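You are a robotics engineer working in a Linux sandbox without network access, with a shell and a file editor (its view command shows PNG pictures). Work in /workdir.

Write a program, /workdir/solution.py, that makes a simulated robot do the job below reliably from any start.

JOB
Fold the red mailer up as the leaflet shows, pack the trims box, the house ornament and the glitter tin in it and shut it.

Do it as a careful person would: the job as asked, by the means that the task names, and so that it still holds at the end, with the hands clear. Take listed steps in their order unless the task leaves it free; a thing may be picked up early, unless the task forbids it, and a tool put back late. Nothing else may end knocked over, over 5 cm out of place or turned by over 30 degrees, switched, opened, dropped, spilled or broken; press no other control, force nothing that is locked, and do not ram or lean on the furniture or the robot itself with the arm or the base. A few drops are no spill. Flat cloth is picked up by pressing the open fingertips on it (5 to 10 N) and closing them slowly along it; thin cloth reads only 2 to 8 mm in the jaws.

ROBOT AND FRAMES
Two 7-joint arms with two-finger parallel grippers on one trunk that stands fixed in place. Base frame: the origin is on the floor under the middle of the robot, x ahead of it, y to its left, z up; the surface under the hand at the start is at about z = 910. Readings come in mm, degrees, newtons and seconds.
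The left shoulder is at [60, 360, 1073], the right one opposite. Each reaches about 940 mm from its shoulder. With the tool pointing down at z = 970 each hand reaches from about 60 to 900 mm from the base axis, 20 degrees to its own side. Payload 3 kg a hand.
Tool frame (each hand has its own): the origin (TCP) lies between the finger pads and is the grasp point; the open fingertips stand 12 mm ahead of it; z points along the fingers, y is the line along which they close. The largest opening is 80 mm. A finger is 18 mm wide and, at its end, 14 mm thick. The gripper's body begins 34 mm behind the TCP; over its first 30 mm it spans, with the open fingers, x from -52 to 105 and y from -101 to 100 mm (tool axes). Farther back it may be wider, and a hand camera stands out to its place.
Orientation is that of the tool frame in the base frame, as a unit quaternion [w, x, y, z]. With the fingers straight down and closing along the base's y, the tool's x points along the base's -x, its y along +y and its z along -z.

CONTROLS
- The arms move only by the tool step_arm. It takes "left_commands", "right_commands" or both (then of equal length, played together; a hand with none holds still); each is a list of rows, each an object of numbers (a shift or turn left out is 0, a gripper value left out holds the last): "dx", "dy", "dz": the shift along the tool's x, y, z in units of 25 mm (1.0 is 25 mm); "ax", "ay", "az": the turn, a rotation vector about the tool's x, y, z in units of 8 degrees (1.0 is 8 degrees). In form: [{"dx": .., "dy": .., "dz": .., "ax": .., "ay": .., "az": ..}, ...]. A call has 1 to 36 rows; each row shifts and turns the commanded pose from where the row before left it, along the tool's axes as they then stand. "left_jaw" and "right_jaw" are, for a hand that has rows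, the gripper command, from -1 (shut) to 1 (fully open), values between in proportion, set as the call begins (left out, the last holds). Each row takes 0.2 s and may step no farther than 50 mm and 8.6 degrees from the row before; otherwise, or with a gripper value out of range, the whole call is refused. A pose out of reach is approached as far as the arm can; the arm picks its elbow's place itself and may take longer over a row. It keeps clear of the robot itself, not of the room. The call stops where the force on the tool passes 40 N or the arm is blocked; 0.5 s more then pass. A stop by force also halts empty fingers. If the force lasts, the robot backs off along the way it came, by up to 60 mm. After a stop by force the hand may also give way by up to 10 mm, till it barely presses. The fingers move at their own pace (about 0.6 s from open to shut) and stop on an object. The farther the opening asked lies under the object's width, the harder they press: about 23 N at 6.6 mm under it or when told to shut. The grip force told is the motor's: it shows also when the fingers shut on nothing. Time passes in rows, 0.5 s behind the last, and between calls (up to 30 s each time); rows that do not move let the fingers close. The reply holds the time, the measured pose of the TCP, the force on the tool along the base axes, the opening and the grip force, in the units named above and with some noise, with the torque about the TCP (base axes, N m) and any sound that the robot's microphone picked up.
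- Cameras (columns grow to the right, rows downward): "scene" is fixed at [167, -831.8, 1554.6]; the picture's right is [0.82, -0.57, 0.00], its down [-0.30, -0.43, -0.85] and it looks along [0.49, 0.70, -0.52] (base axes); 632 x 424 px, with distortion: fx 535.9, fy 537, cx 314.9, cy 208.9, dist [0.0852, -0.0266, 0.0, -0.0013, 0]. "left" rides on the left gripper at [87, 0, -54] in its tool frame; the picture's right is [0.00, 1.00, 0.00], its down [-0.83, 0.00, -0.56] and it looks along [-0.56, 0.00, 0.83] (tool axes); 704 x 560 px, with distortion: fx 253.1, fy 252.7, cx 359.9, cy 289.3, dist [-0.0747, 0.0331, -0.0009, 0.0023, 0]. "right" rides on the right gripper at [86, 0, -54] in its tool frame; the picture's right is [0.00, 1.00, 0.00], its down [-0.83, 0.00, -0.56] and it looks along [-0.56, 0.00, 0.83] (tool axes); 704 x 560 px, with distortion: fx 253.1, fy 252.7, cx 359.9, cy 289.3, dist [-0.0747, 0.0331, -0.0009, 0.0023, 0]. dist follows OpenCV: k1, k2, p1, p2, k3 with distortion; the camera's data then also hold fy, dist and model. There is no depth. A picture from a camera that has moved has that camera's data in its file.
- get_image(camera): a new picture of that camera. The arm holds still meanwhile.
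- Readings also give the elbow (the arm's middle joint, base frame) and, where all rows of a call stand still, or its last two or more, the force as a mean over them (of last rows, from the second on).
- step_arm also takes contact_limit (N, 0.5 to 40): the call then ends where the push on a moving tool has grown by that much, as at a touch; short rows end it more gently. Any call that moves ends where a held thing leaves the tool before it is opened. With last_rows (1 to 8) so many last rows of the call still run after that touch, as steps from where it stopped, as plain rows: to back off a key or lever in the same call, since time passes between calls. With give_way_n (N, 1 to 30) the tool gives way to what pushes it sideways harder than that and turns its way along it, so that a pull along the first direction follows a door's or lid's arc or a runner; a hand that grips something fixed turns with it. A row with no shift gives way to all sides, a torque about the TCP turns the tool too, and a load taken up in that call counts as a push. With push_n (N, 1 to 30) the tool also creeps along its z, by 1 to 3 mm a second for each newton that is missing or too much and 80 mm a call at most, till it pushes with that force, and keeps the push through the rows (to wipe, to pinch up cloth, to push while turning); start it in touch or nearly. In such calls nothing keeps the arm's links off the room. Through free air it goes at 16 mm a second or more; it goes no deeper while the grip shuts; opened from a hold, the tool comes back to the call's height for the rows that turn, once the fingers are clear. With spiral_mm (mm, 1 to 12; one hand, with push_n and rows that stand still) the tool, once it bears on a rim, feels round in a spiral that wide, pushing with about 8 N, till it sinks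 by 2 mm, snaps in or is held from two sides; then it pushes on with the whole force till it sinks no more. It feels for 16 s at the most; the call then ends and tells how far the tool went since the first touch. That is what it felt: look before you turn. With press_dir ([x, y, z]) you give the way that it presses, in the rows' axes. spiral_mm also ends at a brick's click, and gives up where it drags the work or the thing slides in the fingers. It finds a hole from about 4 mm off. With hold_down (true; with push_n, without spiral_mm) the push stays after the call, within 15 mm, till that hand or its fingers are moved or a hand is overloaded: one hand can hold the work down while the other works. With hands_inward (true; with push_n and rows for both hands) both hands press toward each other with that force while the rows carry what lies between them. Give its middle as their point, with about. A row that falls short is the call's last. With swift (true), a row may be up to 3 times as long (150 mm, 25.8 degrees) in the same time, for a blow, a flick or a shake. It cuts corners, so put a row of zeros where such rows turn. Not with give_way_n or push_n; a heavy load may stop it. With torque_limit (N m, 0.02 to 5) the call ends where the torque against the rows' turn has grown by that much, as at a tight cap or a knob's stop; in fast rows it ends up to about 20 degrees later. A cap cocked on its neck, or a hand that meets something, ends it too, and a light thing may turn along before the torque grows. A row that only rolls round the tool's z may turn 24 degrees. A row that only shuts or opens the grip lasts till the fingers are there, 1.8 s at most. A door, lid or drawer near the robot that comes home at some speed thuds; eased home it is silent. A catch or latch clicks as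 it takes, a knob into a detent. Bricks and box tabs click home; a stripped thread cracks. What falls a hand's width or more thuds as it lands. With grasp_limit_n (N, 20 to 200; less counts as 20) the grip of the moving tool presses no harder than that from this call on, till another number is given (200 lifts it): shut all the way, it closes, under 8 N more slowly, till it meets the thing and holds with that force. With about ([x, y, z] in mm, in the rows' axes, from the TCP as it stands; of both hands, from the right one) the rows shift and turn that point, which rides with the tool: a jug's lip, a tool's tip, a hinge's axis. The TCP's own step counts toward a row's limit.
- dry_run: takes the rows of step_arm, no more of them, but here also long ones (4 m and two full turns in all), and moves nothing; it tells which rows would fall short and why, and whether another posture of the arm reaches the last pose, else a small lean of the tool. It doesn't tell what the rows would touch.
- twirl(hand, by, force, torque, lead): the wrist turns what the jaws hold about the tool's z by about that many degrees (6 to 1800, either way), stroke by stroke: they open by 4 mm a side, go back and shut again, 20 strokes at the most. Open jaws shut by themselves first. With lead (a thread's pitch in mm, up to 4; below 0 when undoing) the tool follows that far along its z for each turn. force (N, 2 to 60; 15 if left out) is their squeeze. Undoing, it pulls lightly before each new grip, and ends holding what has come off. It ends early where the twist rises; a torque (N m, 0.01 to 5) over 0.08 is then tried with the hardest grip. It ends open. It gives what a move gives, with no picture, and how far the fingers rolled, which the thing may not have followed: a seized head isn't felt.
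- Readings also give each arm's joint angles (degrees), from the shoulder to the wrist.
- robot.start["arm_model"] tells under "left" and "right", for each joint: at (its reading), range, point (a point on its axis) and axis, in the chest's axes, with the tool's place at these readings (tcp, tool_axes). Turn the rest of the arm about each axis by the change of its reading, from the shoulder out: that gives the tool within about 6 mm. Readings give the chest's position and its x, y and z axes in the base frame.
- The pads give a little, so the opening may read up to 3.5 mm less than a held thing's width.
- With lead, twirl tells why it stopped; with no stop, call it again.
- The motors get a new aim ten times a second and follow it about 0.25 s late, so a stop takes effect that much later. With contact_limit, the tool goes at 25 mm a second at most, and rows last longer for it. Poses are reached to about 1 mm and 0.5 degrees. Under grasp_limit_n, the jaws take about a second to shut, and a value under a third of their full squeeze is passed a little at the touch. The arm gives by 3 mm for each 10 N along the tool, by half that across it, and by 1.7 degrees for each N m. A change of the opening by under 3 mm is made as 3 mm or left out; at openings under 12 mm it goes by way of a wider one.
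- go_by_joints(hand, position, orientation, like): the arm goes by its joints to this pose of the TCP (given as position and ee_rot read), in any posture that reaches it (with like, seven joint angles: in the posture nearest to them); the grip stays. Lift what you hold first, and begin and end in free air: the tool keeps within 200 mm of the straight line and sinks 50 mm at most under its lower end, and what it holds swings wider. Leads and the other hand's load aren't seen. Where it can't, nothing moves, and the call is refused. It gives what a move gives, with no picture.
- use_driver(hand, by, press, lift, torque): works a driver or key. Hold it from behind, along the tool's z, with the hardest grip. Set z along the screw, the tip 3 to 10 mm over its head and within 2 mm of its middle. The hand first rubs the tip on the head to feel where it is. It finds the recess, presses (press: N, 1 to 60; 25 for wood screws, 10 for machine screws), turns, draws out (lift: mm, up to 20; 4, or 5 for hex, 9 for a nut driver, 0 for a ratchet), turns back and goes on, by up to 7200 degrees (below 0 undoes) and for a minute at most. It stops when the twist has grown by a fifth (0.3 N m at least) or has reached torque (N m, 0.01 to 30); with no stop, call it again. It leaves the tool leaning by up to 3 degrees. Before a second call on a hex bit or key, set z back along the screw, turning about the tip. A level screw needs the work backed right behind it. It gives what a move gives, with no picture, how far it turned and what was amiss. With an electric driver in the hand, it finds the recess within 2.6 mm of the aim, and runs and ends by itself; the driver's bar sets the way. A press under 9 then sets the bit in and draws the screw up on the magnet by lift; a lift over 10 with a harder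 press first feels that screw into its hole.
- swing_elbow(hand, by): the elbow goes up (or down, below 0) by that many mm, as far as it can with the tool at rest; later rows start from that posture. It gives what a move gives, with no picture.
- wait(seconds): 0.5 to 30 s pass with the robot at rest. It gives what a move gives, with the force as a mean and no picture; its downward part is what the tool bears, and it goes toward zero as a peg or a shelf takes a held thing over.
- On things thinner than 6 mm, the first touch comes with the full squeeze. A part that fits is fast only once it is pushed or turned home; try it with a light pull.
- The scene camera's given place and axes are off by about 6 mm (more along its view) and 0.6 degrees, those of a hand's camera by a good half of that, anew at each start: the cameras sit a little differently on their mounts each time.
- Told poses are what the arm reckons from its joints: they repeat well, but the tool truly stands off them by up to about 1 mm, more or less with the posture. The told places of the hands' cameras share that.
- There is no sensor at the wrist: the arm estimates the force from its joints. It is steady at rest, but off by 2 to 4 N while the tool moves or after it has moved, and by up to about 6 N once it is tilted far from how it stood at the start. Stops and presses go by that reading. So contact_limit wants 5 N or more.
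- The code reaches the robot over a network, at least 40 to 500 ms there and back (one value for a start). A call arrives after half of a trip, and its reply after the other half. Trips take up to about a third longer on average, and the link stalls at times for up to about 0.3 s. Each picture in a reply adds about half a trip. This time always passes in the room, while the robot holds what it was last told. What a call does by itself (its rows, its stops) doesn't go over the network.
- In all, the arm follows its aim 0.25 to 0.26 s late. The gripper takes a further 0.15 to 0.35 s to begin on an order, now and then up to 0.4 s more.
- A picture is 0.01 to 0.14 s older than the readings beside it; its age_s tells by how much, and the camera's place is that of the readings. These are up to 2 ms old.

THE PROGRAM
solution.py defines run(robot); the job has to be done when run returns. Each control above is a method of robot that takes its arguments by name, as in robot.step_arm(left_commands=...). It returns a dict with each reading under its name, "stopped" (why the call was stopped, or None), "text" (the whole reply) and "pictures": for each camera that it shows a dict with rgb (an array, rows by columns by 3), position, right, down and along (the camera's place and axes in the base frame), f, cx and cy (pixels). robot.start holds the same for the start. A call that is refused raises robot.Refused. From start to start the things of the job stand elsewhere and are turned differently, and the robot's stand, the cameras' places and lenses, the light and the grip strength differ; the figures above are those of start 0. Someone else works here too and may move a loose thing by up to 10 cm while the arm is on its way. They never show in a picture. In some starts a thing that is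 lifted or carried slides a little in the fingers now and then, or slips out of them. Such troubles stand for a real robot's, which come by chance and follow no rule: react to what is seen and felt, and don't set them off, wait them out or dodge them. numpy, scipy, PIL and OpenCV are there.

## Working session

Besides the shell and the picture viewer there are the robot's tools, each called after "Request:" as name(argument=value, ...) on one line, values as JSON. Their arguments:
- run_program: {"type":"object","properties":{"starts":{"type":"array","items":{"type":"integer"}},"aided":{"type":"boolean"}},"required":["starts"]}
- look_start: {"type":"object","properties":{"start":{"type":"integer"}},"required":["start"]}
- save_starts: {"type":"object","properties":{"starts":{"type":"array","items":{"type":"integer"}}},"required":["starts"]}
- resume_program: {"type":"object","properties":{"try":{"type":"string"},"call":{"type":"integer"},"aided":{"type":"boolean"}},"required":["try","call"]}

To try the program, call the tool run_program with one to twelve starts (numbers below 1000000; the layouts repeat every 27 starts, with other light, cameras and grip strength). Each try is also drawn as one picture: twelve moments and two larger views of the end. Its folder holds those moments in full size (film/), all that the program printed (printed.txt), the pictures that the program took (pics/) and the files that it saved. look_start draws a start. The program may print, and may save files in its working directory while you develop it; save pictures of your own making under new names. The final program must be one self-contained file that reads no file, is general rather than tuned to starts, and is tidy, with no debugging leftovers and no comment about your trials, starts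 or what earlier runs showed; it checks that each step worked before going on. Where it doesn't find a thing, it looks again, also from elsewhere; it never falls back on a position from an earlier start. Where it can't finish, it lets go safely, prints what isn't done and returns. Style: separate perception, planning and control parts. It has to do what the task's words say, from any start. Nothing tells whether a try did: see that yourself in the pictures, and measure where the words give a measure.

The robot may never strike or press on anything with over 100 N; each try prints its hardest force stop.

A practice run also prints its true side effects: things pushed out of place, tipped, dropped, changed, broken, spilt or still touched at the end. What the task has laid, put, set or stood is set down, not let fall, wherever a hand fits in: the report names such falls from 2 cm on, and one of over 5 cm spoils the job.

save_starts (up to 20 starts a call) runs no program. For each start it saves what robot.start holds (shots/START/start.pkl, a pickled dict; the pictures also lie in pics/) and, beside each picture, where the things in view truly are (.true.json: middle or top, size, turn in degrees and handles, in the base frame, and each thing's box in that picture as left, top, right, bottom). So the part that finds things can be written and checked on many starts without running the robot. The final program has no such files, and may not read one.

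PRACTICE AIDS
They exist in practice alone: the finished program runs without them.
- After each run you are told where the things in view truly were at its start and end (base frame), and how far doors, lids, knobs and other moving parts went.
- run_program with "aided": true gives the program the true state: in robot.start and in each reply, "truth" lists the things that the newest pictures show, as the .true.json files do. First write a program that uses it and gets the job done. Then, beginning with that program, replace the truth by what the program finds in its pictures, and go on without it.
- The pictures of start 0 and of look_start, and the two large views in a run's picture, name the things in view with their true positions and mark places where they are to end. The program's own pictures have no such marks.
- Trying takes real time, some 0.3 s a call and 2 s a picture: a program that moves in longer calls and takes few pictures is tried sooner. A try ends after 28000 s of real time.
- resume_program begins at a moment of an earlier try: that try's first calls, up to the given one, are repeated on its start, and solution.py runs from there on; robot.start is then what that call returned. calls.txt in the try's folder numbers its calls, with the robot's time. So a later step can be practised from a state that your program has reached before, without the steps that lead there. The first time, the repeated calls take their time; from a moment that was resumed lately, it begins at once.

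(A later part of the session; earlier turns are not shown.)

```bash
cd /workdir && cat src/p2_see.py dev.py; cat tr.sh last.sh ed.py
```

```text
# =================================================================================================
# Perception
# =================================================================================================

MOUNT_KEYS = {camera: [f"{camera} mount {i}" for i in range(6)] for camera in (*SIDES, "scene")}


def sample(image, pixels):
    """The image's values at (..., 2) pixel places; 0 outside of it."""
    flat = np.clip(pixels, -9, 9999).reshape(-1, pixels.shape[-2], 2).astype(np.float32)
    values = cv2.remap(image, flat, None, cv2.INTER_LINEAR, borderValue=0)
    return values.reshape(pixels.shape[:-1] + image.shape[2:])


class View:
    """A picture without its distortion, with what in it is red and what the robot hides."""

    def __init__(self, camera, picture, hands):
        """hands: name: (pose, opening, elbow) at the time of the picture."""
        self.camera = camera
        self.focal = np.array([picture["f"], picture.get("fy", picture["f"])])
        self.centre = np.array([picture["cx"], picture["cy"]])
        axes = np.column_stack([picture[key] for key in ("right", "down", "along")])
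        self.told = make_pose(picture["position"], Rotation.from_matrix(axes).as_matrix())
        lens = np.diag([*self.focal, 1.0])
        lens[:2, 2] = self.centre
        distortion = np.array(picture.get("dist", np.zeros(5)), float)
        rgb = np.asarray(picture["rgb"], np.float32)
        self.rgb = cv2.GaussianBlur(cv2.undistort(rgb, lens, distortion), (0, 0), 0.6)
        covered = cv2.undistort(np.ones(rgb.shape[:2], np.float32), lens, distortion) > 0.99
        shown = (covered & ~self._robot_mask(hands)).astype(np.uint8)
        self.shown = cv2.erode(shown, np.ones((7, 7)), borderValue=0).astype(np.float32)
        r, g, b = cv2.split(self.rgb)
        self.red_level = np.maximum(np.minimum(r - g, r - 2 * g + b), 0)
        self.red = np.clip((self.red_level / (r + 12) - 0.12) / 0.3, 0, 1)

    def pose(self, state):
        """The camera's pose, corrected by the mount errors that the state holds."""
        error = [state.get(key, 0.0) for key in MOUNT_KEYS[self.camera]]
        return self.told @ make_pose(error[:3], Rotation.from_rotvec(error[3:], True).as_matrix())

    def project(self, points, state):
        """Pixels of base frame points; those behind the camera land far outside."""
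        local = apply(inverse(self.pose(state)), points)
        pixels = local[..., :2] / np.maximum(local[..., 2:], 1) * self.focal + self.centre
        return np.where(local[..., 2:] > 5, np.clip(pixels, -9000, 9000), -9000)

    def rays(self, pixels, state):
        local = np.concatenate([(pixels - self.centre) / self.focal, np.ones_like(pixels[:, :1])], 1)
        return local @ self.pose(state)[:3, :3].T

    def _robot_mask(self, hands):
        mask = np.zeros(self.rgb.shape[:2], np.uint8)
        cube = np.array(corners((-55, 55), (-55, 55), (-55, 55)))
        for name, (pose, opening, elbow) in hands.items():
            parts = [apply(pose, part) for part in hand_parts(opening)]
            if name == self.camera:
                parts = parts[:1] + parts[6:]
            else:
                parts.append(np.vstack([apply(pose, (0, 0, -WRIST)) + cube, elbow + cube]))
            for part in parts:
                pixels = self.project(wire_points(part, 9), {})
                pixels = pixels[pixels[:, 0] > -9000]
                if len(pixels) > 2:
                    cv2.fillConvexPoly(mask, cv2.convexHull(pixels.astype(np.int32)), 1)
        margin = 5 if self.camera == "scene" else 17
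        return cv2.dilate(mask, np.ones((margin, margin))) > 0


class Rims:
    """Points along the rims of all panels, and the panels' outlines as half planes."""

    def __init__(self, spacing=5.0):
        points, normals, panel, self.planes = [], [], [], []
        for index, (*_, outline) in enumerate(PANELS.values()):
            outline = np.array(outline, float)
            planes = []
            for a, b in zip(outline, np.roll(outline, -1, 0)):
                length = np.linalg.norm(b - a)
                normal = np.array([b[1] - a[1], a[0] - b[0]]) / length
                normal *= np.sign(normal @ (a - outline.mean(0)))
                planes.append([*normal, -normal @ a])
                count = max(1, int(length / spacing))
                points += [a + (b - a) * (k + 0.5) / count for k in range(count)]
                normals += [normal] * count
                panel += [index] * count
            self.planes.append(np.array(planes))
        self.points, self.normals, self.panel = np.array(points), np.array(normals), np.array(panel)
        self.cut = np.array([not self._is_crease(p) for p in self.points])

    def _is_crease(self, point):
        return sum((planes[:, :2] @ point + planes[:, 2]).max() < 0.1 for planes in self.planes) > 1

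    def depths(self, poses, eye, rays):
        """For each ray from the eye, how many ray lengths away it meets the nearest panel."""
        nearest = np.full(len(rays), np.inf)
        for pose, planes in zip(poses, self.planes):
            start, along = apply(inverse(pose), eye), rays @ pose[:3, :3]
            depth = (CARD * (start[2] > CARD / 2) - start[2]) / (along[:, 2] + 1e-9)
            spot = start[:2] + depth[:, None] * along[:, :2]
            hit = (depth > 0) & ((spot @ planes[:, :2].T + planes[:, 2]).max(1) < 0)
            nearest = np.where(hit, np.minimum(nearest, depth), nearest)
        return nearest

    def contour(self, view, state):
        """The rim points at which red should end in this view: their panels, their places on
        these, their pixels and the outward directions there."""
        poses, eye = panel_poses(state), view.pose(state)[:3, 3]
        eyes = np.array([apply(inverse(pose), eye) for pose in poses])[self.panel]
        face = CARD * (eyes[:, 2] > CARD / 2)
        local = np.column_stack([self.points, face])

        def pixels_at(offset):
            return view.project(on_panels(poses, self.panel, local + offset), state)

        pixels = pixels_at(0)
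        zero = np.zeros(len(local))
        along = pixels_at(np.column_stack([-self.normals[:, 1], self.normals[:, 0], zero])) - pixels
        out = along[:, ::-1] * (1, -1) / (np.linalg.norm(along, axis=1, keepdims=True) + 1e-9)
        out *= np.sign(((pixels_at(np.column_stack([self.normals, zero])) - pixels) * out).sum(1))[:, None]
        cut_width = ((pixels_at(np.column_stack([zero, zero, CARD - 2 * face])) - pixels) * out).sum(1)
        rays = on_panels(poses, self.panel, local) - eye
        in_front = self.depths(poses, eye, rays) > 1 - 1.5 / np.linalg.norm(rays, axis=1)
        outside, inside = (np.isfinite(self.depths(poses, eye, view.rays(pixels + d * out, state)))
                           for d in (3, -3))
        standing = np.abs(poses[self.panel, 2, 2]) < 0.9
        use = in_front & inside & (~outside | (self.cut & standing & (cut_width > 1.5)))
        use &= sample(view.shown, pixels) > 0.99
        return self.panel[use], local[use], pixels[use], out[use]


def on_panels(poses, panel, local):
    return np.einsum("nij,nj->ni", poses[panel, :3, :3], local) + poses[panel, :3, 3]


RIMS = Rims()


def find_edges(level, soft, pixels, out, reach):
    """Searches along the outward lines for the places where a colour ends. soft says how surely a
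    pixel has that colour, level how much of it. Gives the offsets in pixels, NaN where none."""
    steps = np.arange(-reach - 3, reach + 3.01, 0.5)
    line = pixels[:, None] + steps[None, :, None] * out[:, None]
    drop = -ndimage.gaussian_filter1d(sample(soft, line), 2.0, axis=1, order=1, mode="nearest")
    best = np.argmax(drop * np.exp(-(steps / reach) ** 2 / 2) * (np.abs(steps) <= reach), axis=1)
    slope = np.maximum(-np.gradient(sample(level, line), axis=1), 0) ** 2
    slope *= np.abs(steps - steps[best][:, None]) <= 2.5
    offsets = slope @ steps / (slope.sum(1) + 1e-9)
    return np.where(drop[np.arange(len(best)), best] > 0.05, offsets, np.nan)


def solve(misses, state, prior, spread, scale, nudge=0.05):
    """A few robust Gauss-Newton steps on the keys of spread, which pulls them toward the prior."""
    state, keys = dict(state), list(spread)
    pull = np.array([1 / spread[key] ** 2 for key in keys])
    miss = misses(state)
    slopes = np.column_stack([(misses({**state, key: state[key] + nudge}) - miss) / nudge for key in keys])
    away = np.array([state[key] - prior[key] for key in keys])
    step = np.zeros(len(keys))
    for _ in range(6):
        weights = 0.3 / (1 + ((miss + slopes @ step) / scale) ** 2) ** 2 / scale ** 2
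        normal = (slopes.T * weights) @ slopes + np.diag(pull)
        step = -np.linalg.solve(normal, (slopes.T * weights) @ miss + pull * away)
    state.update({key: state[key] + change for key, change in zip(keys, step)})
    return state, miss + slopes @ step


def fit_mailer(views, prior, spread, reaches=(14, 9, 6, 4, 3, 3)):
    """Fits the mailer's rims to the red in the views. Gives the state and the share of the rims
    that was found where the state has them."""
    state, share = dict(prior), 0.0
    for reach in reaches:
        found, expected = [], 0
        for view in views:
            panel, local, pixels, out = RIMS.contour(view, state)
            expected += len(panel)
            if len(panel):
                offsets = find_edges(view.red_level, view.red, pixels, out, reach)
                edges = pixels + np.nan_to_num(offsets)[:, None] * out
                ok = np.isfinite(offsets) & (sample(view.shown, edges) > 0.99)
                found.append((view, panel[ok], local[ok], edges[ok], out[ok]))
        if sum(len(item[1]) for item in found) < 20:
            return state, 0.0

        def misses(guess):
            poses = panel_poses(guess)
            return np.concatenate([((view.project(on_panels(poses, panel, local), guess) - edges) * out).sum(1)
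                                   for view, panel, local, edges, out in found])

        state, miss = solve(misses, state, prior, spread, max(reach / 2.5, 1.0))
        share = np.count_nonzero(np.abs(miss) < 1.5) / expected
    return state, share


def rim_support(views, state):
    """For each panel, how many of its rim points should show in the views, and how many do."""
    support = np.zeros((2, len(PANELS)))
    for view in views:
        panel, _, pixels, out = RIMS.contour(view, state)
        if len(panel):
            hits = np.nan_to_num(np.exp(-find_edges(view.red_level, view.red, pixels, out, 3) ** 2 / 6))
            support += np.bincount(panel, minlength=len(PANELS)), np.bincount(panel, hits, len(PANELS))
    return support


class Overlap:
    """Scores states by how much red their panels cover, less what they cover that isn't red."""

    SHRINK = 3

    def __init__(self, views):
        self.views = views
        self.gains = [((2 * view.red - 1) * view.shown)[::self.SHRINK, ::self.SHRINK] for view in views]
        self.outlines = [np.array([(u, v, CARD / 2) for u, v in panel[-1]]) for panel in PANELS.values()]
        self.breaks = np.cumsum([len(outline) for outline in self.outlines])[:-1]

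    def __call__(self, state):
        points = np.vstack([apply(*pair) for pair in zip(panel_poses(state), self.outlines)])
        score = 0.0
        for view, gain in zip(self.views, self.gains):
            mask = np.zeros(gain.shape, np.uint8)
            for outline in np.split(view.project(points, state), self.breaks):
                if outline.min() > -9000:
                    cv2.fillConvexPoly(mask, np.int32(outline * 8 / self.SHRINK), 1, shift=3)
            score += gain[mask > 0].sum()
        return score

    def scan(self, state, **choices):
        """The best of all combinations of the choices, the first of them where several are equal."""
        options = ({**state, **dict(zip(choices, values))} for values in itertools.product(*choices.values()))
        return max(options, key=self)


class Grid:
    """Cells on a level plane: rows go along the base's x, columns along its y."""

    def __init__(self, x_range, y_range, cell):
        self.cell, self.corner = cell, np.array([x_range[0], y_range[0]], float)
        self.x, self.y = np.meshgrid(np.arange(*x_range, cell), np.arange(*y_range, cell), indexing="ij")

    def index(self, points):
        return (np.asarray(points)[..., :2] - self.corner) / self.cell

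    def place(self, index):
        return self.corner + np.asarray(index) * self.cell

    def points(self, z):
        return np.stack([self.x, self.y, np.full(self.x.shape, z)], -1)

    def pixels(self, view, z, state):
        return view.project(self.points(z), state)

    def cover(self, outlines):
        """The cells under convex outlines."""
        mask = np.zeros(self.x.shape, np.uint8)
        for outline in outlines:
            cv2.fillConvexPoly(mask, np.int32(self.index(outline)[:, ::-1] * 8), 1, shift=3)
        return mask > 0


def blank_outlines(pose):
    return [apply(pose, [(u, v, 0) for u, v in panel[-1]]) for panel in PANELS.values()]


def search_blank(views, state):
    """Looks for the flat blank anywhere in reach. Gives the state and the share of it seen red."""
    grid = Grid((0, 1400), (-800, 900), 6.0)
    red, shown = np.zeros((2, *grid.x.shape), np.float32)
    for view in views:
        pixels = grid.pixels(view, state["z"] + CARD, state)
        red += sample(view.red * view.shown, pixels)
        shown += sample(view.shown, pixels)
    evidence = ((2 * red - shown) / np.maximum(shown, 1)).astype(np.float32)
    patch = Grid((-306, 307), (-306, 307), grid.cell)
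    best = (-np.inf, state)
    for yaw in range(-180, 180, 4):
        shape = patch.cover(blank_outlines(turn("z", yaw))).astype(np.float32)
        scores = cv2.matchTemplate(evidence, shape, cv2.TM_CCORR) / shape.sum()
        x, y = grid.place(np.unravel_index(scores.argmax(), scores.shape)) - patch.corner
        best = max(best, (scores.max(), {**state, "x": x, "y": y, "yaw": yaw}), key=lambda b: b[0])
    return best[1], best[0]

"""dev wrapper: logs estimates against truth, saves the job at each step"""
import sys,pickle,traceback,glob,time
sys.path.insert(0,'/workdir')
import main; from main import *
np.set_printoptions(precision=1,suppress=True,linewidth=200)
F=[]
def log(*a):
    if not F: F.append(open('log.txt','w'))
    print(*a,file=F[0],flush=True)
def where():
    f=[x for x in traceback.extract_stack() if x.filename.endswith('main.py') and x.name not in('move','go','go_both','<listcomp>','set_jaws','attempt')]
    return '>'.join(x.name for x in f[-2:])+':%d'%f[-1].lineno if f else ''
short=lambda n:''.join(w[0] for w in n.split())
class Proxy:
    def __init__(s,r,n=0): s.r=r; s.n=n; s.Refused=r.Refused; s.start=r.start; s.tr={}; s.raw=[(c,p,{k:v for k,v in r.start.items() if k!='pictures'}) for c,p in r.start.get('pictures',{}).items()]; s.last=r.start; s.all=[]; s.note(r.start)
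    def note(s,x):
        for t in x.get('truth') or []:
            o=s.tr.get(t['name'])
            if o and t['name'] in (*THINGS,'red mailer') and np.linalg.norm(np.subtract(t['centre'],o['centre']))>12: log('  .#%d MOVED'%s.n,t['name'],np.round([*o['centre'],o['yaw']]).astype(int),'->',np.round([*t['centre'],t['yaw'],t.get('tilt',0)]).astype(int),'since',o['n'])
            s.tr[t['name']]={**t,'n':s.n}; s.all.append(t)
    def dry_run(s,**k):
        x=s.r.dry_run(**k); s.n+=1
        if not x['text'].startswith('every row'): log('  #%d DRY'%s.n,where(),x['text'][:230].replace('\n',' '))
        return x
    def get_image(s,**k):
        x=s.r.get_image(**k); s.n+=1; s.note(x)
        s.vlog(k['camera'],x)
        if s.raw is not None: s.raw.append((k['camera'],x['pictures'][k['camera']],{a:b for a,b in s.last.items() if a!='pictures'}))
        return x
    def vlog(s,c,x):
        with open('views.pkl','ab') as f: pickle.dump((s.n,c,{a:b for a,b in x['pictures'][c].items() if a!='rgb'},{a:b for a,b in s.last.items() if a not in('pictures','text','truth')},dict(s.job.world.state),dict(s.job.world.things),x.get('truth')),f)
    def step_arm(s,**k):
        x=s.last=s.r.step_arm(**k); s.n+=1; s.note(x); H=[h for h in SIDES if h+'_commands' in k]
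        ang=' '.join(short(t['name'][11:])+'=%d'%t['now'] for t in x.get('truth') or [] if 'now' in t and 'mailer' in t['name'] and abs(t['now'])>1.5 and abs(t['now']-89.5)>2)
        for t in x.get('truth') or []:
            for h in H:
                if t['name'] in THINGS and 40<x[h+'_gripper_width']<56:
                    P=make_pose(x[h+'_position'],Rotation.from_quat(np.roll(x[h+'_ee_rot'],-1)).as_matrix()); q=apply(inverse(P),t['centre'])
                    if np.linalg.norm(q)<50: ang+=' HELD%s tilt %d'%(q,t.get('tilt',0))
        heard=[l for l in x['text'].splitlines() if l.startswith('heard')]
        log('  .#%d t=%.0f'%(s.n,x['t']),where(),*['%s p%s F%s w%.1f'%(h[0],np.round(x[h+'_position']).astype(int),np.round(x[h+'_force']).astype(int),x[h+'_gripper_width']) for h in H],ang,'|',*[str(np.round(x[h+'_joint angles']).astype(int)) for h in H])
        if x['stopped'] or heard: log('  #%d'%s.n,where(),(x['stopped'] or '')[:110],*heard)
        return x
    def __getattr__(s,name):
        def f(**k): x=s.last=getattr(s.r,name)(**k); s.n+=1; s.note(x); log('  #%d'%s.n,name,where(),x['stopped'] or '',*[str(np.round(x[h+'_joint angles']).astype(int)) for h in SIDES]); return x
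        return f
def start(robot,first=0,last=99,src=None,patch=None,at=None,call=None):
    job=Job(robot); n=0
    if src:
        d=pickle.load(open('/workdir/runs/%s/job%d.pkl'%(src,first if at is None else at),'rb')); n=d.pop('n'); job.__dict__.update(d); job.arms.reading=robot.start
        if call: n=call; job.arms.aim={h:job.arms.pose(h) for h in SIDES}
    p=job.arms.robot=Proxy(robot,n); p.job=job; p.raw=None if src else p.raw; W=World
    def report(self,tag):
        st=self.state; m=p.tr.get('red mailer'); o=[]
        for name in CREASES:
            t=p.tr.get('red mailer '+{'front':'front wall','back':'back wall','tuck':'tuck flap'}.get(name,name.replace('outer','outer wall').replace('inner','inner wall').replace('top','wall top').replace('wing','lid wing')))
            if t and p.n-t['n']<4 and (abs(t['now']-st[name])>2.5 or abs(t['now'])>15 and abs(t['now']-90)>1.5): o.append('%s=%d%+.0f'%(short(name),t['now'],st[name]-t['now']))
            elif not t and abs(st[name])>15: o.append('%s~%d'%(short(name),st[name]))
        log(' #%d'%p.n,tag,'%.2f'%getattr(self,'share',0),np.round([st['x'],st['y'],st['yaw']]).astype(int),'err',np.array([st['x']-m['centre'][0],st['y']-m['centre'][1],wrap(st['yaw']-m['yaw'])]) if m else '',*o)
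    def hook(cls,name,after):
        g=getattr(cls,name)
        def f(self,*a,**k): r=g(self,*a,**k); after(self,r,*a); return r
        setattr(cls,name,f)
    def thing(self,r,views,name):
        t=p.tr.get(name); P=self.things[name]
        log(' #%d'%p.n,name,r,np.round([*P[:2,3],yaw_of(P)]).astype(int),'err',(np.r_[P[:3,3]+[0,0,9]-t['centre'],wrap(yaw_of(P)-t['yaw'],180)],t['tilt']) if t else '', apply(inverse(self.mailer),t['centre']) if t else '')
    hook(W,'track',lambda self,r,*a:report(self,where().split(':')[0])); hook(W,'calibrate',lambda self,r,*a:report(self,'calibrate')); hook(W,'track_thing',thing)
    hook(World,'locate',lambda self,r,*a:'check_place' in where() and log(' #%d check'%p.n,where(),'%.2f'%r[1],np.array([r[0][k]-self.state[k] for k in('x','y','yaw')])))
    gb=Arms.go_back
    def go_back(self): log('== TROUBLE #%d'%p.n,sys.exc_info()[1]); gb(self)
    Arms.go_back=go_back
    if patch: patch(job)
    for i,(name,step) in enumerate(job.steps()):
        if i<first: continue
        job.arms.robot=None; pickle.dump({**job.__dict__,'n':p.n},open('job%d.pkl'%i,'wb')); job.arms.robot=p
        if i>=last: break
        log('== %d %s call %d t=%.0f'%(i,name,p.n,job.arms.reading['t']))
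        try: ok=job.attempt(name,step)
        except Exception: log(traceback.format_exc()); raise
        if i==0 and p.raw: pickle.dump((p.raw,p.all),open('survey.pkl','wb')); p.raw=None
        if not ok: log('== FAILED',name); return job
    log('== END call %d t=%.0f'%(p.n,job.arms.reading['t']))
    return job
# bash tr.sh RUN [before] : the moves before each trouble
for d in /workdir/runs/$1*; do echo "-- $(basename $d) $(tail -1 $d/log.txt | cut -c1-60)"; grep -aE -B${2:-4} "${3:-TROUBLE|Traceback}" $d/log.txt | sed -E 's/ \| \[.*//' | cut -c1-${W:-170}; done
# bash last.sh RUN [tail] [pattern]: the log without single moves
for d in /workdir/runs/$1*; do echo "-- $(basename $d) $(grep -a '^Trying' $d/printed.txt | cut -c1-150 | tr '\n' ' ')"; grep -v '^  \.#' $d/log.txt | grep -E "${3:-.}" | tail -n ${2:-200} | cut -c1-${W:-190}; done
def sub(f,*pairs):
    f='/workdir/src/'+f if not f.startswith('/') else f
    s=open(f).read()
    for a,b in pairs:
        assert s.count(a)>=1,(f,a); s=s.replace(a,b)
    open(f,'w').write(s)
```

```bash
cd /workdir; for s in 0 7; do echo "-- $s"; sed -n '/== 12 /,$p' runs/094_start$s/log.txt | sed -E 's/ \| \[.*//' | cut -c1-170 | head -34; done
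```

```text
-- 0
== 12 shut the lid call 573 t=1007
  .#575 t=1015 lower_lid>approach:1450 l p[ 437  323 1095] F[ 0 -1  0] w69.9 rlw=93
  .#577 t=1017 lower_lid>approach:1452 l p[ 520  189 1011] F[2 0 0] w69.9 rlw=93
  .#579 t=1021 lower_lid>approach:1450 r p[ 434 -158 1095] F[1 1 0] w50.0 rlw=93
  .#581 t=1024 lower_lid>approach:1452 r p[ 567   82 1176] F[ 1  1 -2] w50.0 rlw=93
 #582 check lower_lid>check_place:1475 0.85 [ 0.7 -2.6  0.1]
  .#583 t=1026 hold_down>press:1358 l p[521 190 994] F[ 2 -2  1] w69.9 rlw=93
  .#584 t=1028 hold_down>press:1361 l p[522 191 990] F[ 1  2 17] w69.9 rlw=93
  .#585 t=1029 hold_down>press:1363 l p[523 191 989] F[ 2  2 23] w69.9 rlw=93
  .#586 t=1031 shut_lid>lower_lid:2033 r p[ 577   82 1128] F[0 0 0] w50.0 rlw=93
  .#587 t=1033 shut_lid>lower_lid:2034 r p[ 572   82 1127] F[-1  0 -2] w3.9 tf=11 rlw=93
  .#589 t=1037 shut_lid>lower_lid:2035 r p[ 553   82 1098] F[-1 -2  2] w6.9 tf=76 l=-5 rlw=93 bw=87
  .#591 t=1039 shut_lid>lower_lid:2036 r p[ 549   82 1112] F[ 1  0 -1] w6.2 tf=45 rlw=93
  #591 shut_lid>lower_lid:2036 stopped in row 6 (right hand): the held thing left the tool; the commanded pose is now the measured one
  .#592 t=1041 shut_lid>lower_lid:2036 r p[ 548   82 1117] F[ 2 -1  0] w5.3 tf=38 rlw=93
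  .#593 t=1043 lower_lid>let_go:1495 r p[ 548   82 1117] F[ 2 -1  0] w30.2 tf=38 rlw=93
  .#594 t=1044 lower_lid>let_go:1496 r p[ 518   82 1150] F[ 3 -1 -2] w30.2 tf=38 rlw=93
  .#596 t=1049 shut_lid>lower_lid:2039 r p[ 568   97 1126] F[1 1 1] w0.0 tf=38 rlw=93
  .#598 t=1058 shut_lid>lower_lid:2040 r p[ 467   98 1013] F[-4 -3  2] w0.0 tf=101 l=71 rlw=92
  .#599 t=1061 shut_lid>lower_lid:2040 r p[462  98 992] F[-4 -2  1] w0.0 tf=96 l=82 rlw=92 bw=86
  .#600 t=1063 shut_lid>lower_lid:2041 r p[450  98 993] F[ 2 -1 -2] w0.0 tf=97 l=80 rlw=92
  .#601 t=1064 shut_lid>lower_lid:2043 r p[ 404   98 1006] F[ 1  0 -2] w0.0 tf=97 l=80
  .#602 t=1067 lower_lid>ease_off:1370 l p[521 189 999] F[ 2 -1  1] w69.9 tf=97 l=80
  .#604 t=1068 shut_lid>lower_lid:2045 l p[ 521  260 1028] F[ 0 -2  1] w69.9 tf=97 l=80 rlw=92
  .#606 t=1072 shut_lid>lower_lid:2047 r p[ 511   82 1046] F[2 0 2] w0.0 l=80 tf=97 rlw=92
  .#608 t=1081 shut_lid>lower_lid:2048 r p[492  82 992] F[-1  1  1] w0.0 rlw=92
  .#610 t=1084 shut_lid>lower_lid:2049 r p[ 493   81 1081] F[ 1  1 -2] w0.0 rlw=92
  .#612 t=1091 look>retire:1459 r p[ 409  -77 1144] F[ 2  0 -1] w0.0 
  .#614 t=1099 look>retire:1459 l p[ 410  243 1145] F[1 0 1] w69.9 rlw=92
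 #616 lower_lid>look 0.85 [521  81 -90] err [ 1.2  0.2 -0. ] rw=92-0
== END call 616 t=1099
-- 7
== 12 shut the lid call 602 t=904
  .#604 t=911 lower_lid>approach:1450 l p[ 472  343 1094] F[0 2 2] w69.8 rlw=91 llw=84
  .#606 t=913 lower_lid>approach:1452 l p[ 557  210 1010] F[0 4 2] w69.8 llw=84
  .#608 t=916 lower_lid>approach:1450 r p[ 475 -136 1094] F[0 2 1] w49.9 llw=84
  .#610 t=919 lower_lid>approach:1452 r p[ 604  104 1176] F[0 1 1] w49.9 llw=84 rlw=91
 #611 check lower_lid>check_place:1475 0.85 [-0.2 -2.8  0. ]
  .#612 t=920 hold_down>press:1358 l p[558 212 995] F[1 3 2] w69.8 llw=84 rlw=91
  .#613 t=922 hold_down>press:1361 l p[559 212 990] F[ 0  3 22] w69.8 llw=84 rlw=91
  .#614 t=923 hold_down>press:1363 l p[560 212 990] F[ 0  3 22] w69.8 llw=84 rlw=91
  .#615 t=924 shut_lid>lower_lid:2033 r p[ 617  104 1128] F[0 0 0] w49.9 llw=84 rlw=91
  .#616 t=926 shut_lid>lower_lid:2034 r p[ 612  104 1128] F[ 1 -1  0] w6.6 tf=1 llw=84 rlw=91
  .#618 t=929 shut_lid>lower_lid:2035 r p[ 593  105 1098] F[-2 -1  4] w7.2 tf=76 llw=84 l=-5 rlw=91 bw=86
  .#620 t=931 shut_lid>lower_lid:2036 r p[ 590  105 1111] F[0 2 1] w6.6 tf=45 llw=84 rlw=91
  #620 shut_lid>lower_lid:2036 stopped in row 6 (right hand): the held thing left the tool; the commanded pose is now the measured one
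  .#621 t=932 shut_lid>lower_lid:2036 r p[ 587  104 1117] F[0 0 0] w5.0 tf=35 llw=84 rlw=91
  #621 shut_lid>lower_lid:2036 stopped in row 3 (right hand): the held thing left the tool; the commanded pose is now the measured one
  .#622 t=933 shut_lid>lower_lid:2036 r p[ 587  104 1117] F[0 0 0] w5.0 tf=35 llw=84 rlw=91
  .#623 t=935 lower_lid>let_go:1495 r p[ 587  104 1116] F[ 1  0 -1] w29.9 tf=35 llw=84 rlw=91
  .#624 t=936 lower_lid>let_go:1496 r p[ 557  104 1150] F[ 1 -1  0] w29.9 llw=84 tf=35 rlw=91
  .#626 t=940 shut_lid>lower_lid:2039 r p[ 606  120 1125] F[1 0 0] w0.0 tf=35 llw=84 rlw=91
  .#628 t=948 shut_lid>lower_lid:2040 r p[ 505  120 1013] F[-6 -2  6] w0.0 tf=37 l=81 rlw=91 bw=85
  .#629 t=952 shut_lid>lower_lid:2040 r p[501 120 995] F[-3 -2  9] w0.0 tf=28 bw=86 rlw=91
  .#630 t=955 shut_lid>lower_lid:2041 r p[489 119 994] F[ 1 -2  2] w0.0 tf=31 l=85 rlw=91
  .#631 t=956 shut_lid>lower_lid:2043 r p[ 443  118 1007] F[ 2 -2  2] w0.0 tf=34 l=70 rlw=91
  .#632 t=958 lower_lid>ease_off:1370 l p[558 212 999] F[1 2 1] w69.8 tf=36 l=70 rlw=91
  .#634 t=959 shut_lid>lower_lid:2045 l p[ 558  282 1029] F[0 1 2] w69.8 tf=37 l=70 rlw=91
  .#636 t=963 shut_lid>lower_lid:2047 r p[ 550  104 1047] F[1 0 0] w0.0 l=52 tf=37 rlw=91
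  .#638 t=971 shut_lid>lower_lid:2048 r p[532 104 997] F[-1 -2 10] w0.0 l=87 tf=29 rlw=91
  .#640 t=974 shut_lid>lower_lid:2049 r p[ 532  104 1083] F[ 0  1 -1] w0.0 tf=29 l=53 rlw=91
  .#642 t=980 look>retire:1459 r p[ 449  -57 1145] F[ 0 -2  1] w0.0 l=53 tf=29 rlw=91
  .#644 t=988 look>retire:1459 l p[ 448  263 1145] F[1 2 1] w69.8 tf=29 rlw=91 l=53
 #646 lower_lid>look 0.80 [558 103 -89] err [ 0.4  0.9 -0.4] l=53+3 t=29+1 rw=91+5 rt=88+1 lw=89-84
== TROUBLE #646 the lid stands at 56 degrees
 #648 begin>look 0.81 [558 103 -89] err [ 0.4  1.  -0.4] l=53+2 t=29+1 rw=91+4 rt=88+1 lw=89-84
```

```bash
cd /workdir && for s in 7 2; do echo "-- $s"; sed -n '/== 11 /,/== 12 /p' runs/094_start$s/log.txt | sed -E 's/ \| \[.*//' | cut -c1-130 | tail -n 26; done
```

```text
-- 7
  .#561 t=836 hold_front>shut_on_card:1482 r p[506  62 963] F[0 1 0] w2.9 
  .#563 t=839 fold_wing>approach:1450 l p[ 474  344 1095] F[0 1 3] w80.0 
  .#565 t=841 fold_wing>approach:1452 l p[ 637  281 1032] F[1 1 2] w80.0 
  .#567 t=850 fold_wings>fold_wing:2013 l p[ 618  205 1034] F[-3  4  1] w80.0 llw=169
  .#569 t=854 fold_wings>fold_wing:2013 l p[ 564  291 1052] F[2 1 2] w80.0 
  .#570 t=856 fold_wing>let_go:1495 r p[506  62 963] F[ 0  0 -1] w29.8 
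  .#571 t=857 fold_wing>let_go:1496 r p[ 505   62 1024] F[ 0  0 -1] w29.8 
  .#573 t=861 look>retire:1459 r p[ 452  -56 1145] F[ 1 -3 -1] w29.8 
  .#575 t=864 look>retire:1459 l p[ 449  264 1144] F[2 1 2] w80.0 
  #576 go_by_joints retire>take_posture:1345  [  4 -30  32 145  41  32 -38] [  6 -44   3 156  33  42 -56]
 #578 fold_wing>look 0.87 [560 104 -90] err [0.3 1.3 0.1] rt=88+1
  .#580 t=870 hold_front>approach:1450 l p[ 475  345 1094] F[0 0 3] w35.8 
  .#582 t=872 hold_front>approach:1452 l p[ 505  147 1034] F[0 0 2] w35.8 
 #583 check hold_front>check_place:1475 0.61 [ 1.8 -2.   1.7]
  .#585 t=875 fold_wing>hold_front:1490 l p[505 146 964] F[-1  1  2] w35.8 
  .#586 t=877 hold_front>shut_on_card:1482 l p[504 146 964] F[0 3 4] w2.9 
  .#588 t=880 fold_wing>approach:1450 r p[ 476 -136 1095] F[1 1 1] w80.0 
  .#590 t=882 fold_wing>approach:1452 r p[ 638  -72 1033] F[ 1 -1  0] w80.0 
  .#592 t=890 fold_wings>fold_wing:2013 r p[ 619    4 1034] F[-2 -1  0] w80.0 rlw=172 l=-7
  .#594 t=894 fold_wings>fold_wing:2013 r p[ 565  -83 1051] F[ 0  0 -1] w80.0 rlw=91
  .#595 t=896 fold_wing>let_go:1495 l p[504 145 963] F[-1  1  2] w29.8 rlw=91
  .#596 t=897 fold_wing>let_go:1496 l p[ 504  146 1023] F[0 0 1] w29.8 rlw=91
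  .#598 t=900 look>retire:1459 r p[ 451  -56 1144] F[ 0 -1  0] w80.0 
  .#600 t=904 look>retire:1459 l p[ 449  264 1145] F[1 2 0] w29.8 rlw=91 llw=84
 #602 fold_wing>look 0.86 [559 104 -90] err [-0.2  2.2  0.3] rw=91-0 rt=88+1 lw=84+5
== 12 shut the lid call 602 t=904
-- 2
  .#674 t=1235 fold_wing>hold_front:1490 r p[511 103 964] F[0 1 1] w35.6 
  .#675 t=1237 hold_front>shut_on_card:1482 r p[511 103 964] F[1 1 1] w2.8 
  .#677 t=1240 fold_wing>approach:1450 l p[ 478  386 1096] F[-2 -2  2] w79.8 
  .#679 t=1243 fold_wing>approach:1452 l p[ 642  325 1031] F[-2  2  0] w79.8 
  .#681 t=1252 fold_wings>fold_wing:2013 l p[ 623  247 1035] F[-3  0  1] w79.8 llw=172 l=-7
  .#683 t=1256 fold_wings>fold_wing:2013 l p[ 568  333 1052] F[-2 -1 -1] w79.8 llw=94
  .#684 t=1258 fold_wing>let_go:1495 r p[511 104 964] F[2 1 0] w29.7 llw=94
  .#685 t=1260 fold_wing>let_go:1496 r p[ 511  103 1023] F[2 2 0] w29.7 llw=94
  .#687 t=1265 look>retire:1459 r p[ 458  -14 1145] F[ 0  2 -1] w29.7 llw=94
  .#689 t=1268 look>retire:1459 l p[ 454  306 1145] F[-2  0 -1] w79.8 llw=94
 #691 fold_wing>look 0.91 [565 147 -89] err [ 0.2 -1.2 -0.5] lw=94-0
  .#693 t=1274 hold_front>approach:1450 l p[ 478  387 1094] F[-2 -1  2] w35.6 llw=94
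  .#695 t=1276 hold_front>approach:1452 l p[ 510  188 1033] F[-3  2  0] w35.6 llw=94
 #696 check hold_front>check_place:1475 0.64 [ 1.9 -1.8  1.5]
  .#698 t=1280 fold_wing>hold_front:1490 l p[510 188 964] F[-1  0  0] w35.6 llw=94
  .#699 t=1282 hold_front>shut_on_card:1482 l p[510 188 964] F[-1  0  0] w2.8 llw=94
  .#701 t=1285 fold_wing>approach:1450 r p[ 483  -94 1095] F[1 3 0] w80.0 llw=94
  .#703 t=1288 fold_wing>approach:1452 r p[ 645  -29 1031] F[2 2 1] w80.0 llw=94
  .#705 t=1297 fold_wings>fold_wing:2013 r p[ 625   47 1034] F[-1  3  0] w80.0 rlw=171 l=-6
  .#707 t=1301 fold_wings>fold_wing:2013 r p[ 572  -40 1052] F[0 2 0] w80.0 rlw=93 llw=94
  .#708 t=1303 fold_wing>let_go:1495 l p[511 188 964] F[-4  2  0] w29.9 rlw=93 llw=94
  .#709 t=1305 fold_wing>let_go:1496 l p[ 510  188 1024] F[-2  2  0] w29.9 llw=94 rlw=93
  .#711 t=1308 look>retire:1459 r p[ 457  -14 1145] F[1 2 0] w80.0 llw=94
  .#713 t=1313 look>retire:1459 l p[ 454  306 1145] F[-1  0  0] w29.9 llw=94 rlw=93
 #715 fold_wing>look 0.91 [565 147 -90] err [ 0.5 -1.1 -0.7] rw=93-0 lw=94+0
== 12 shut the lid call 715 t=1313
```

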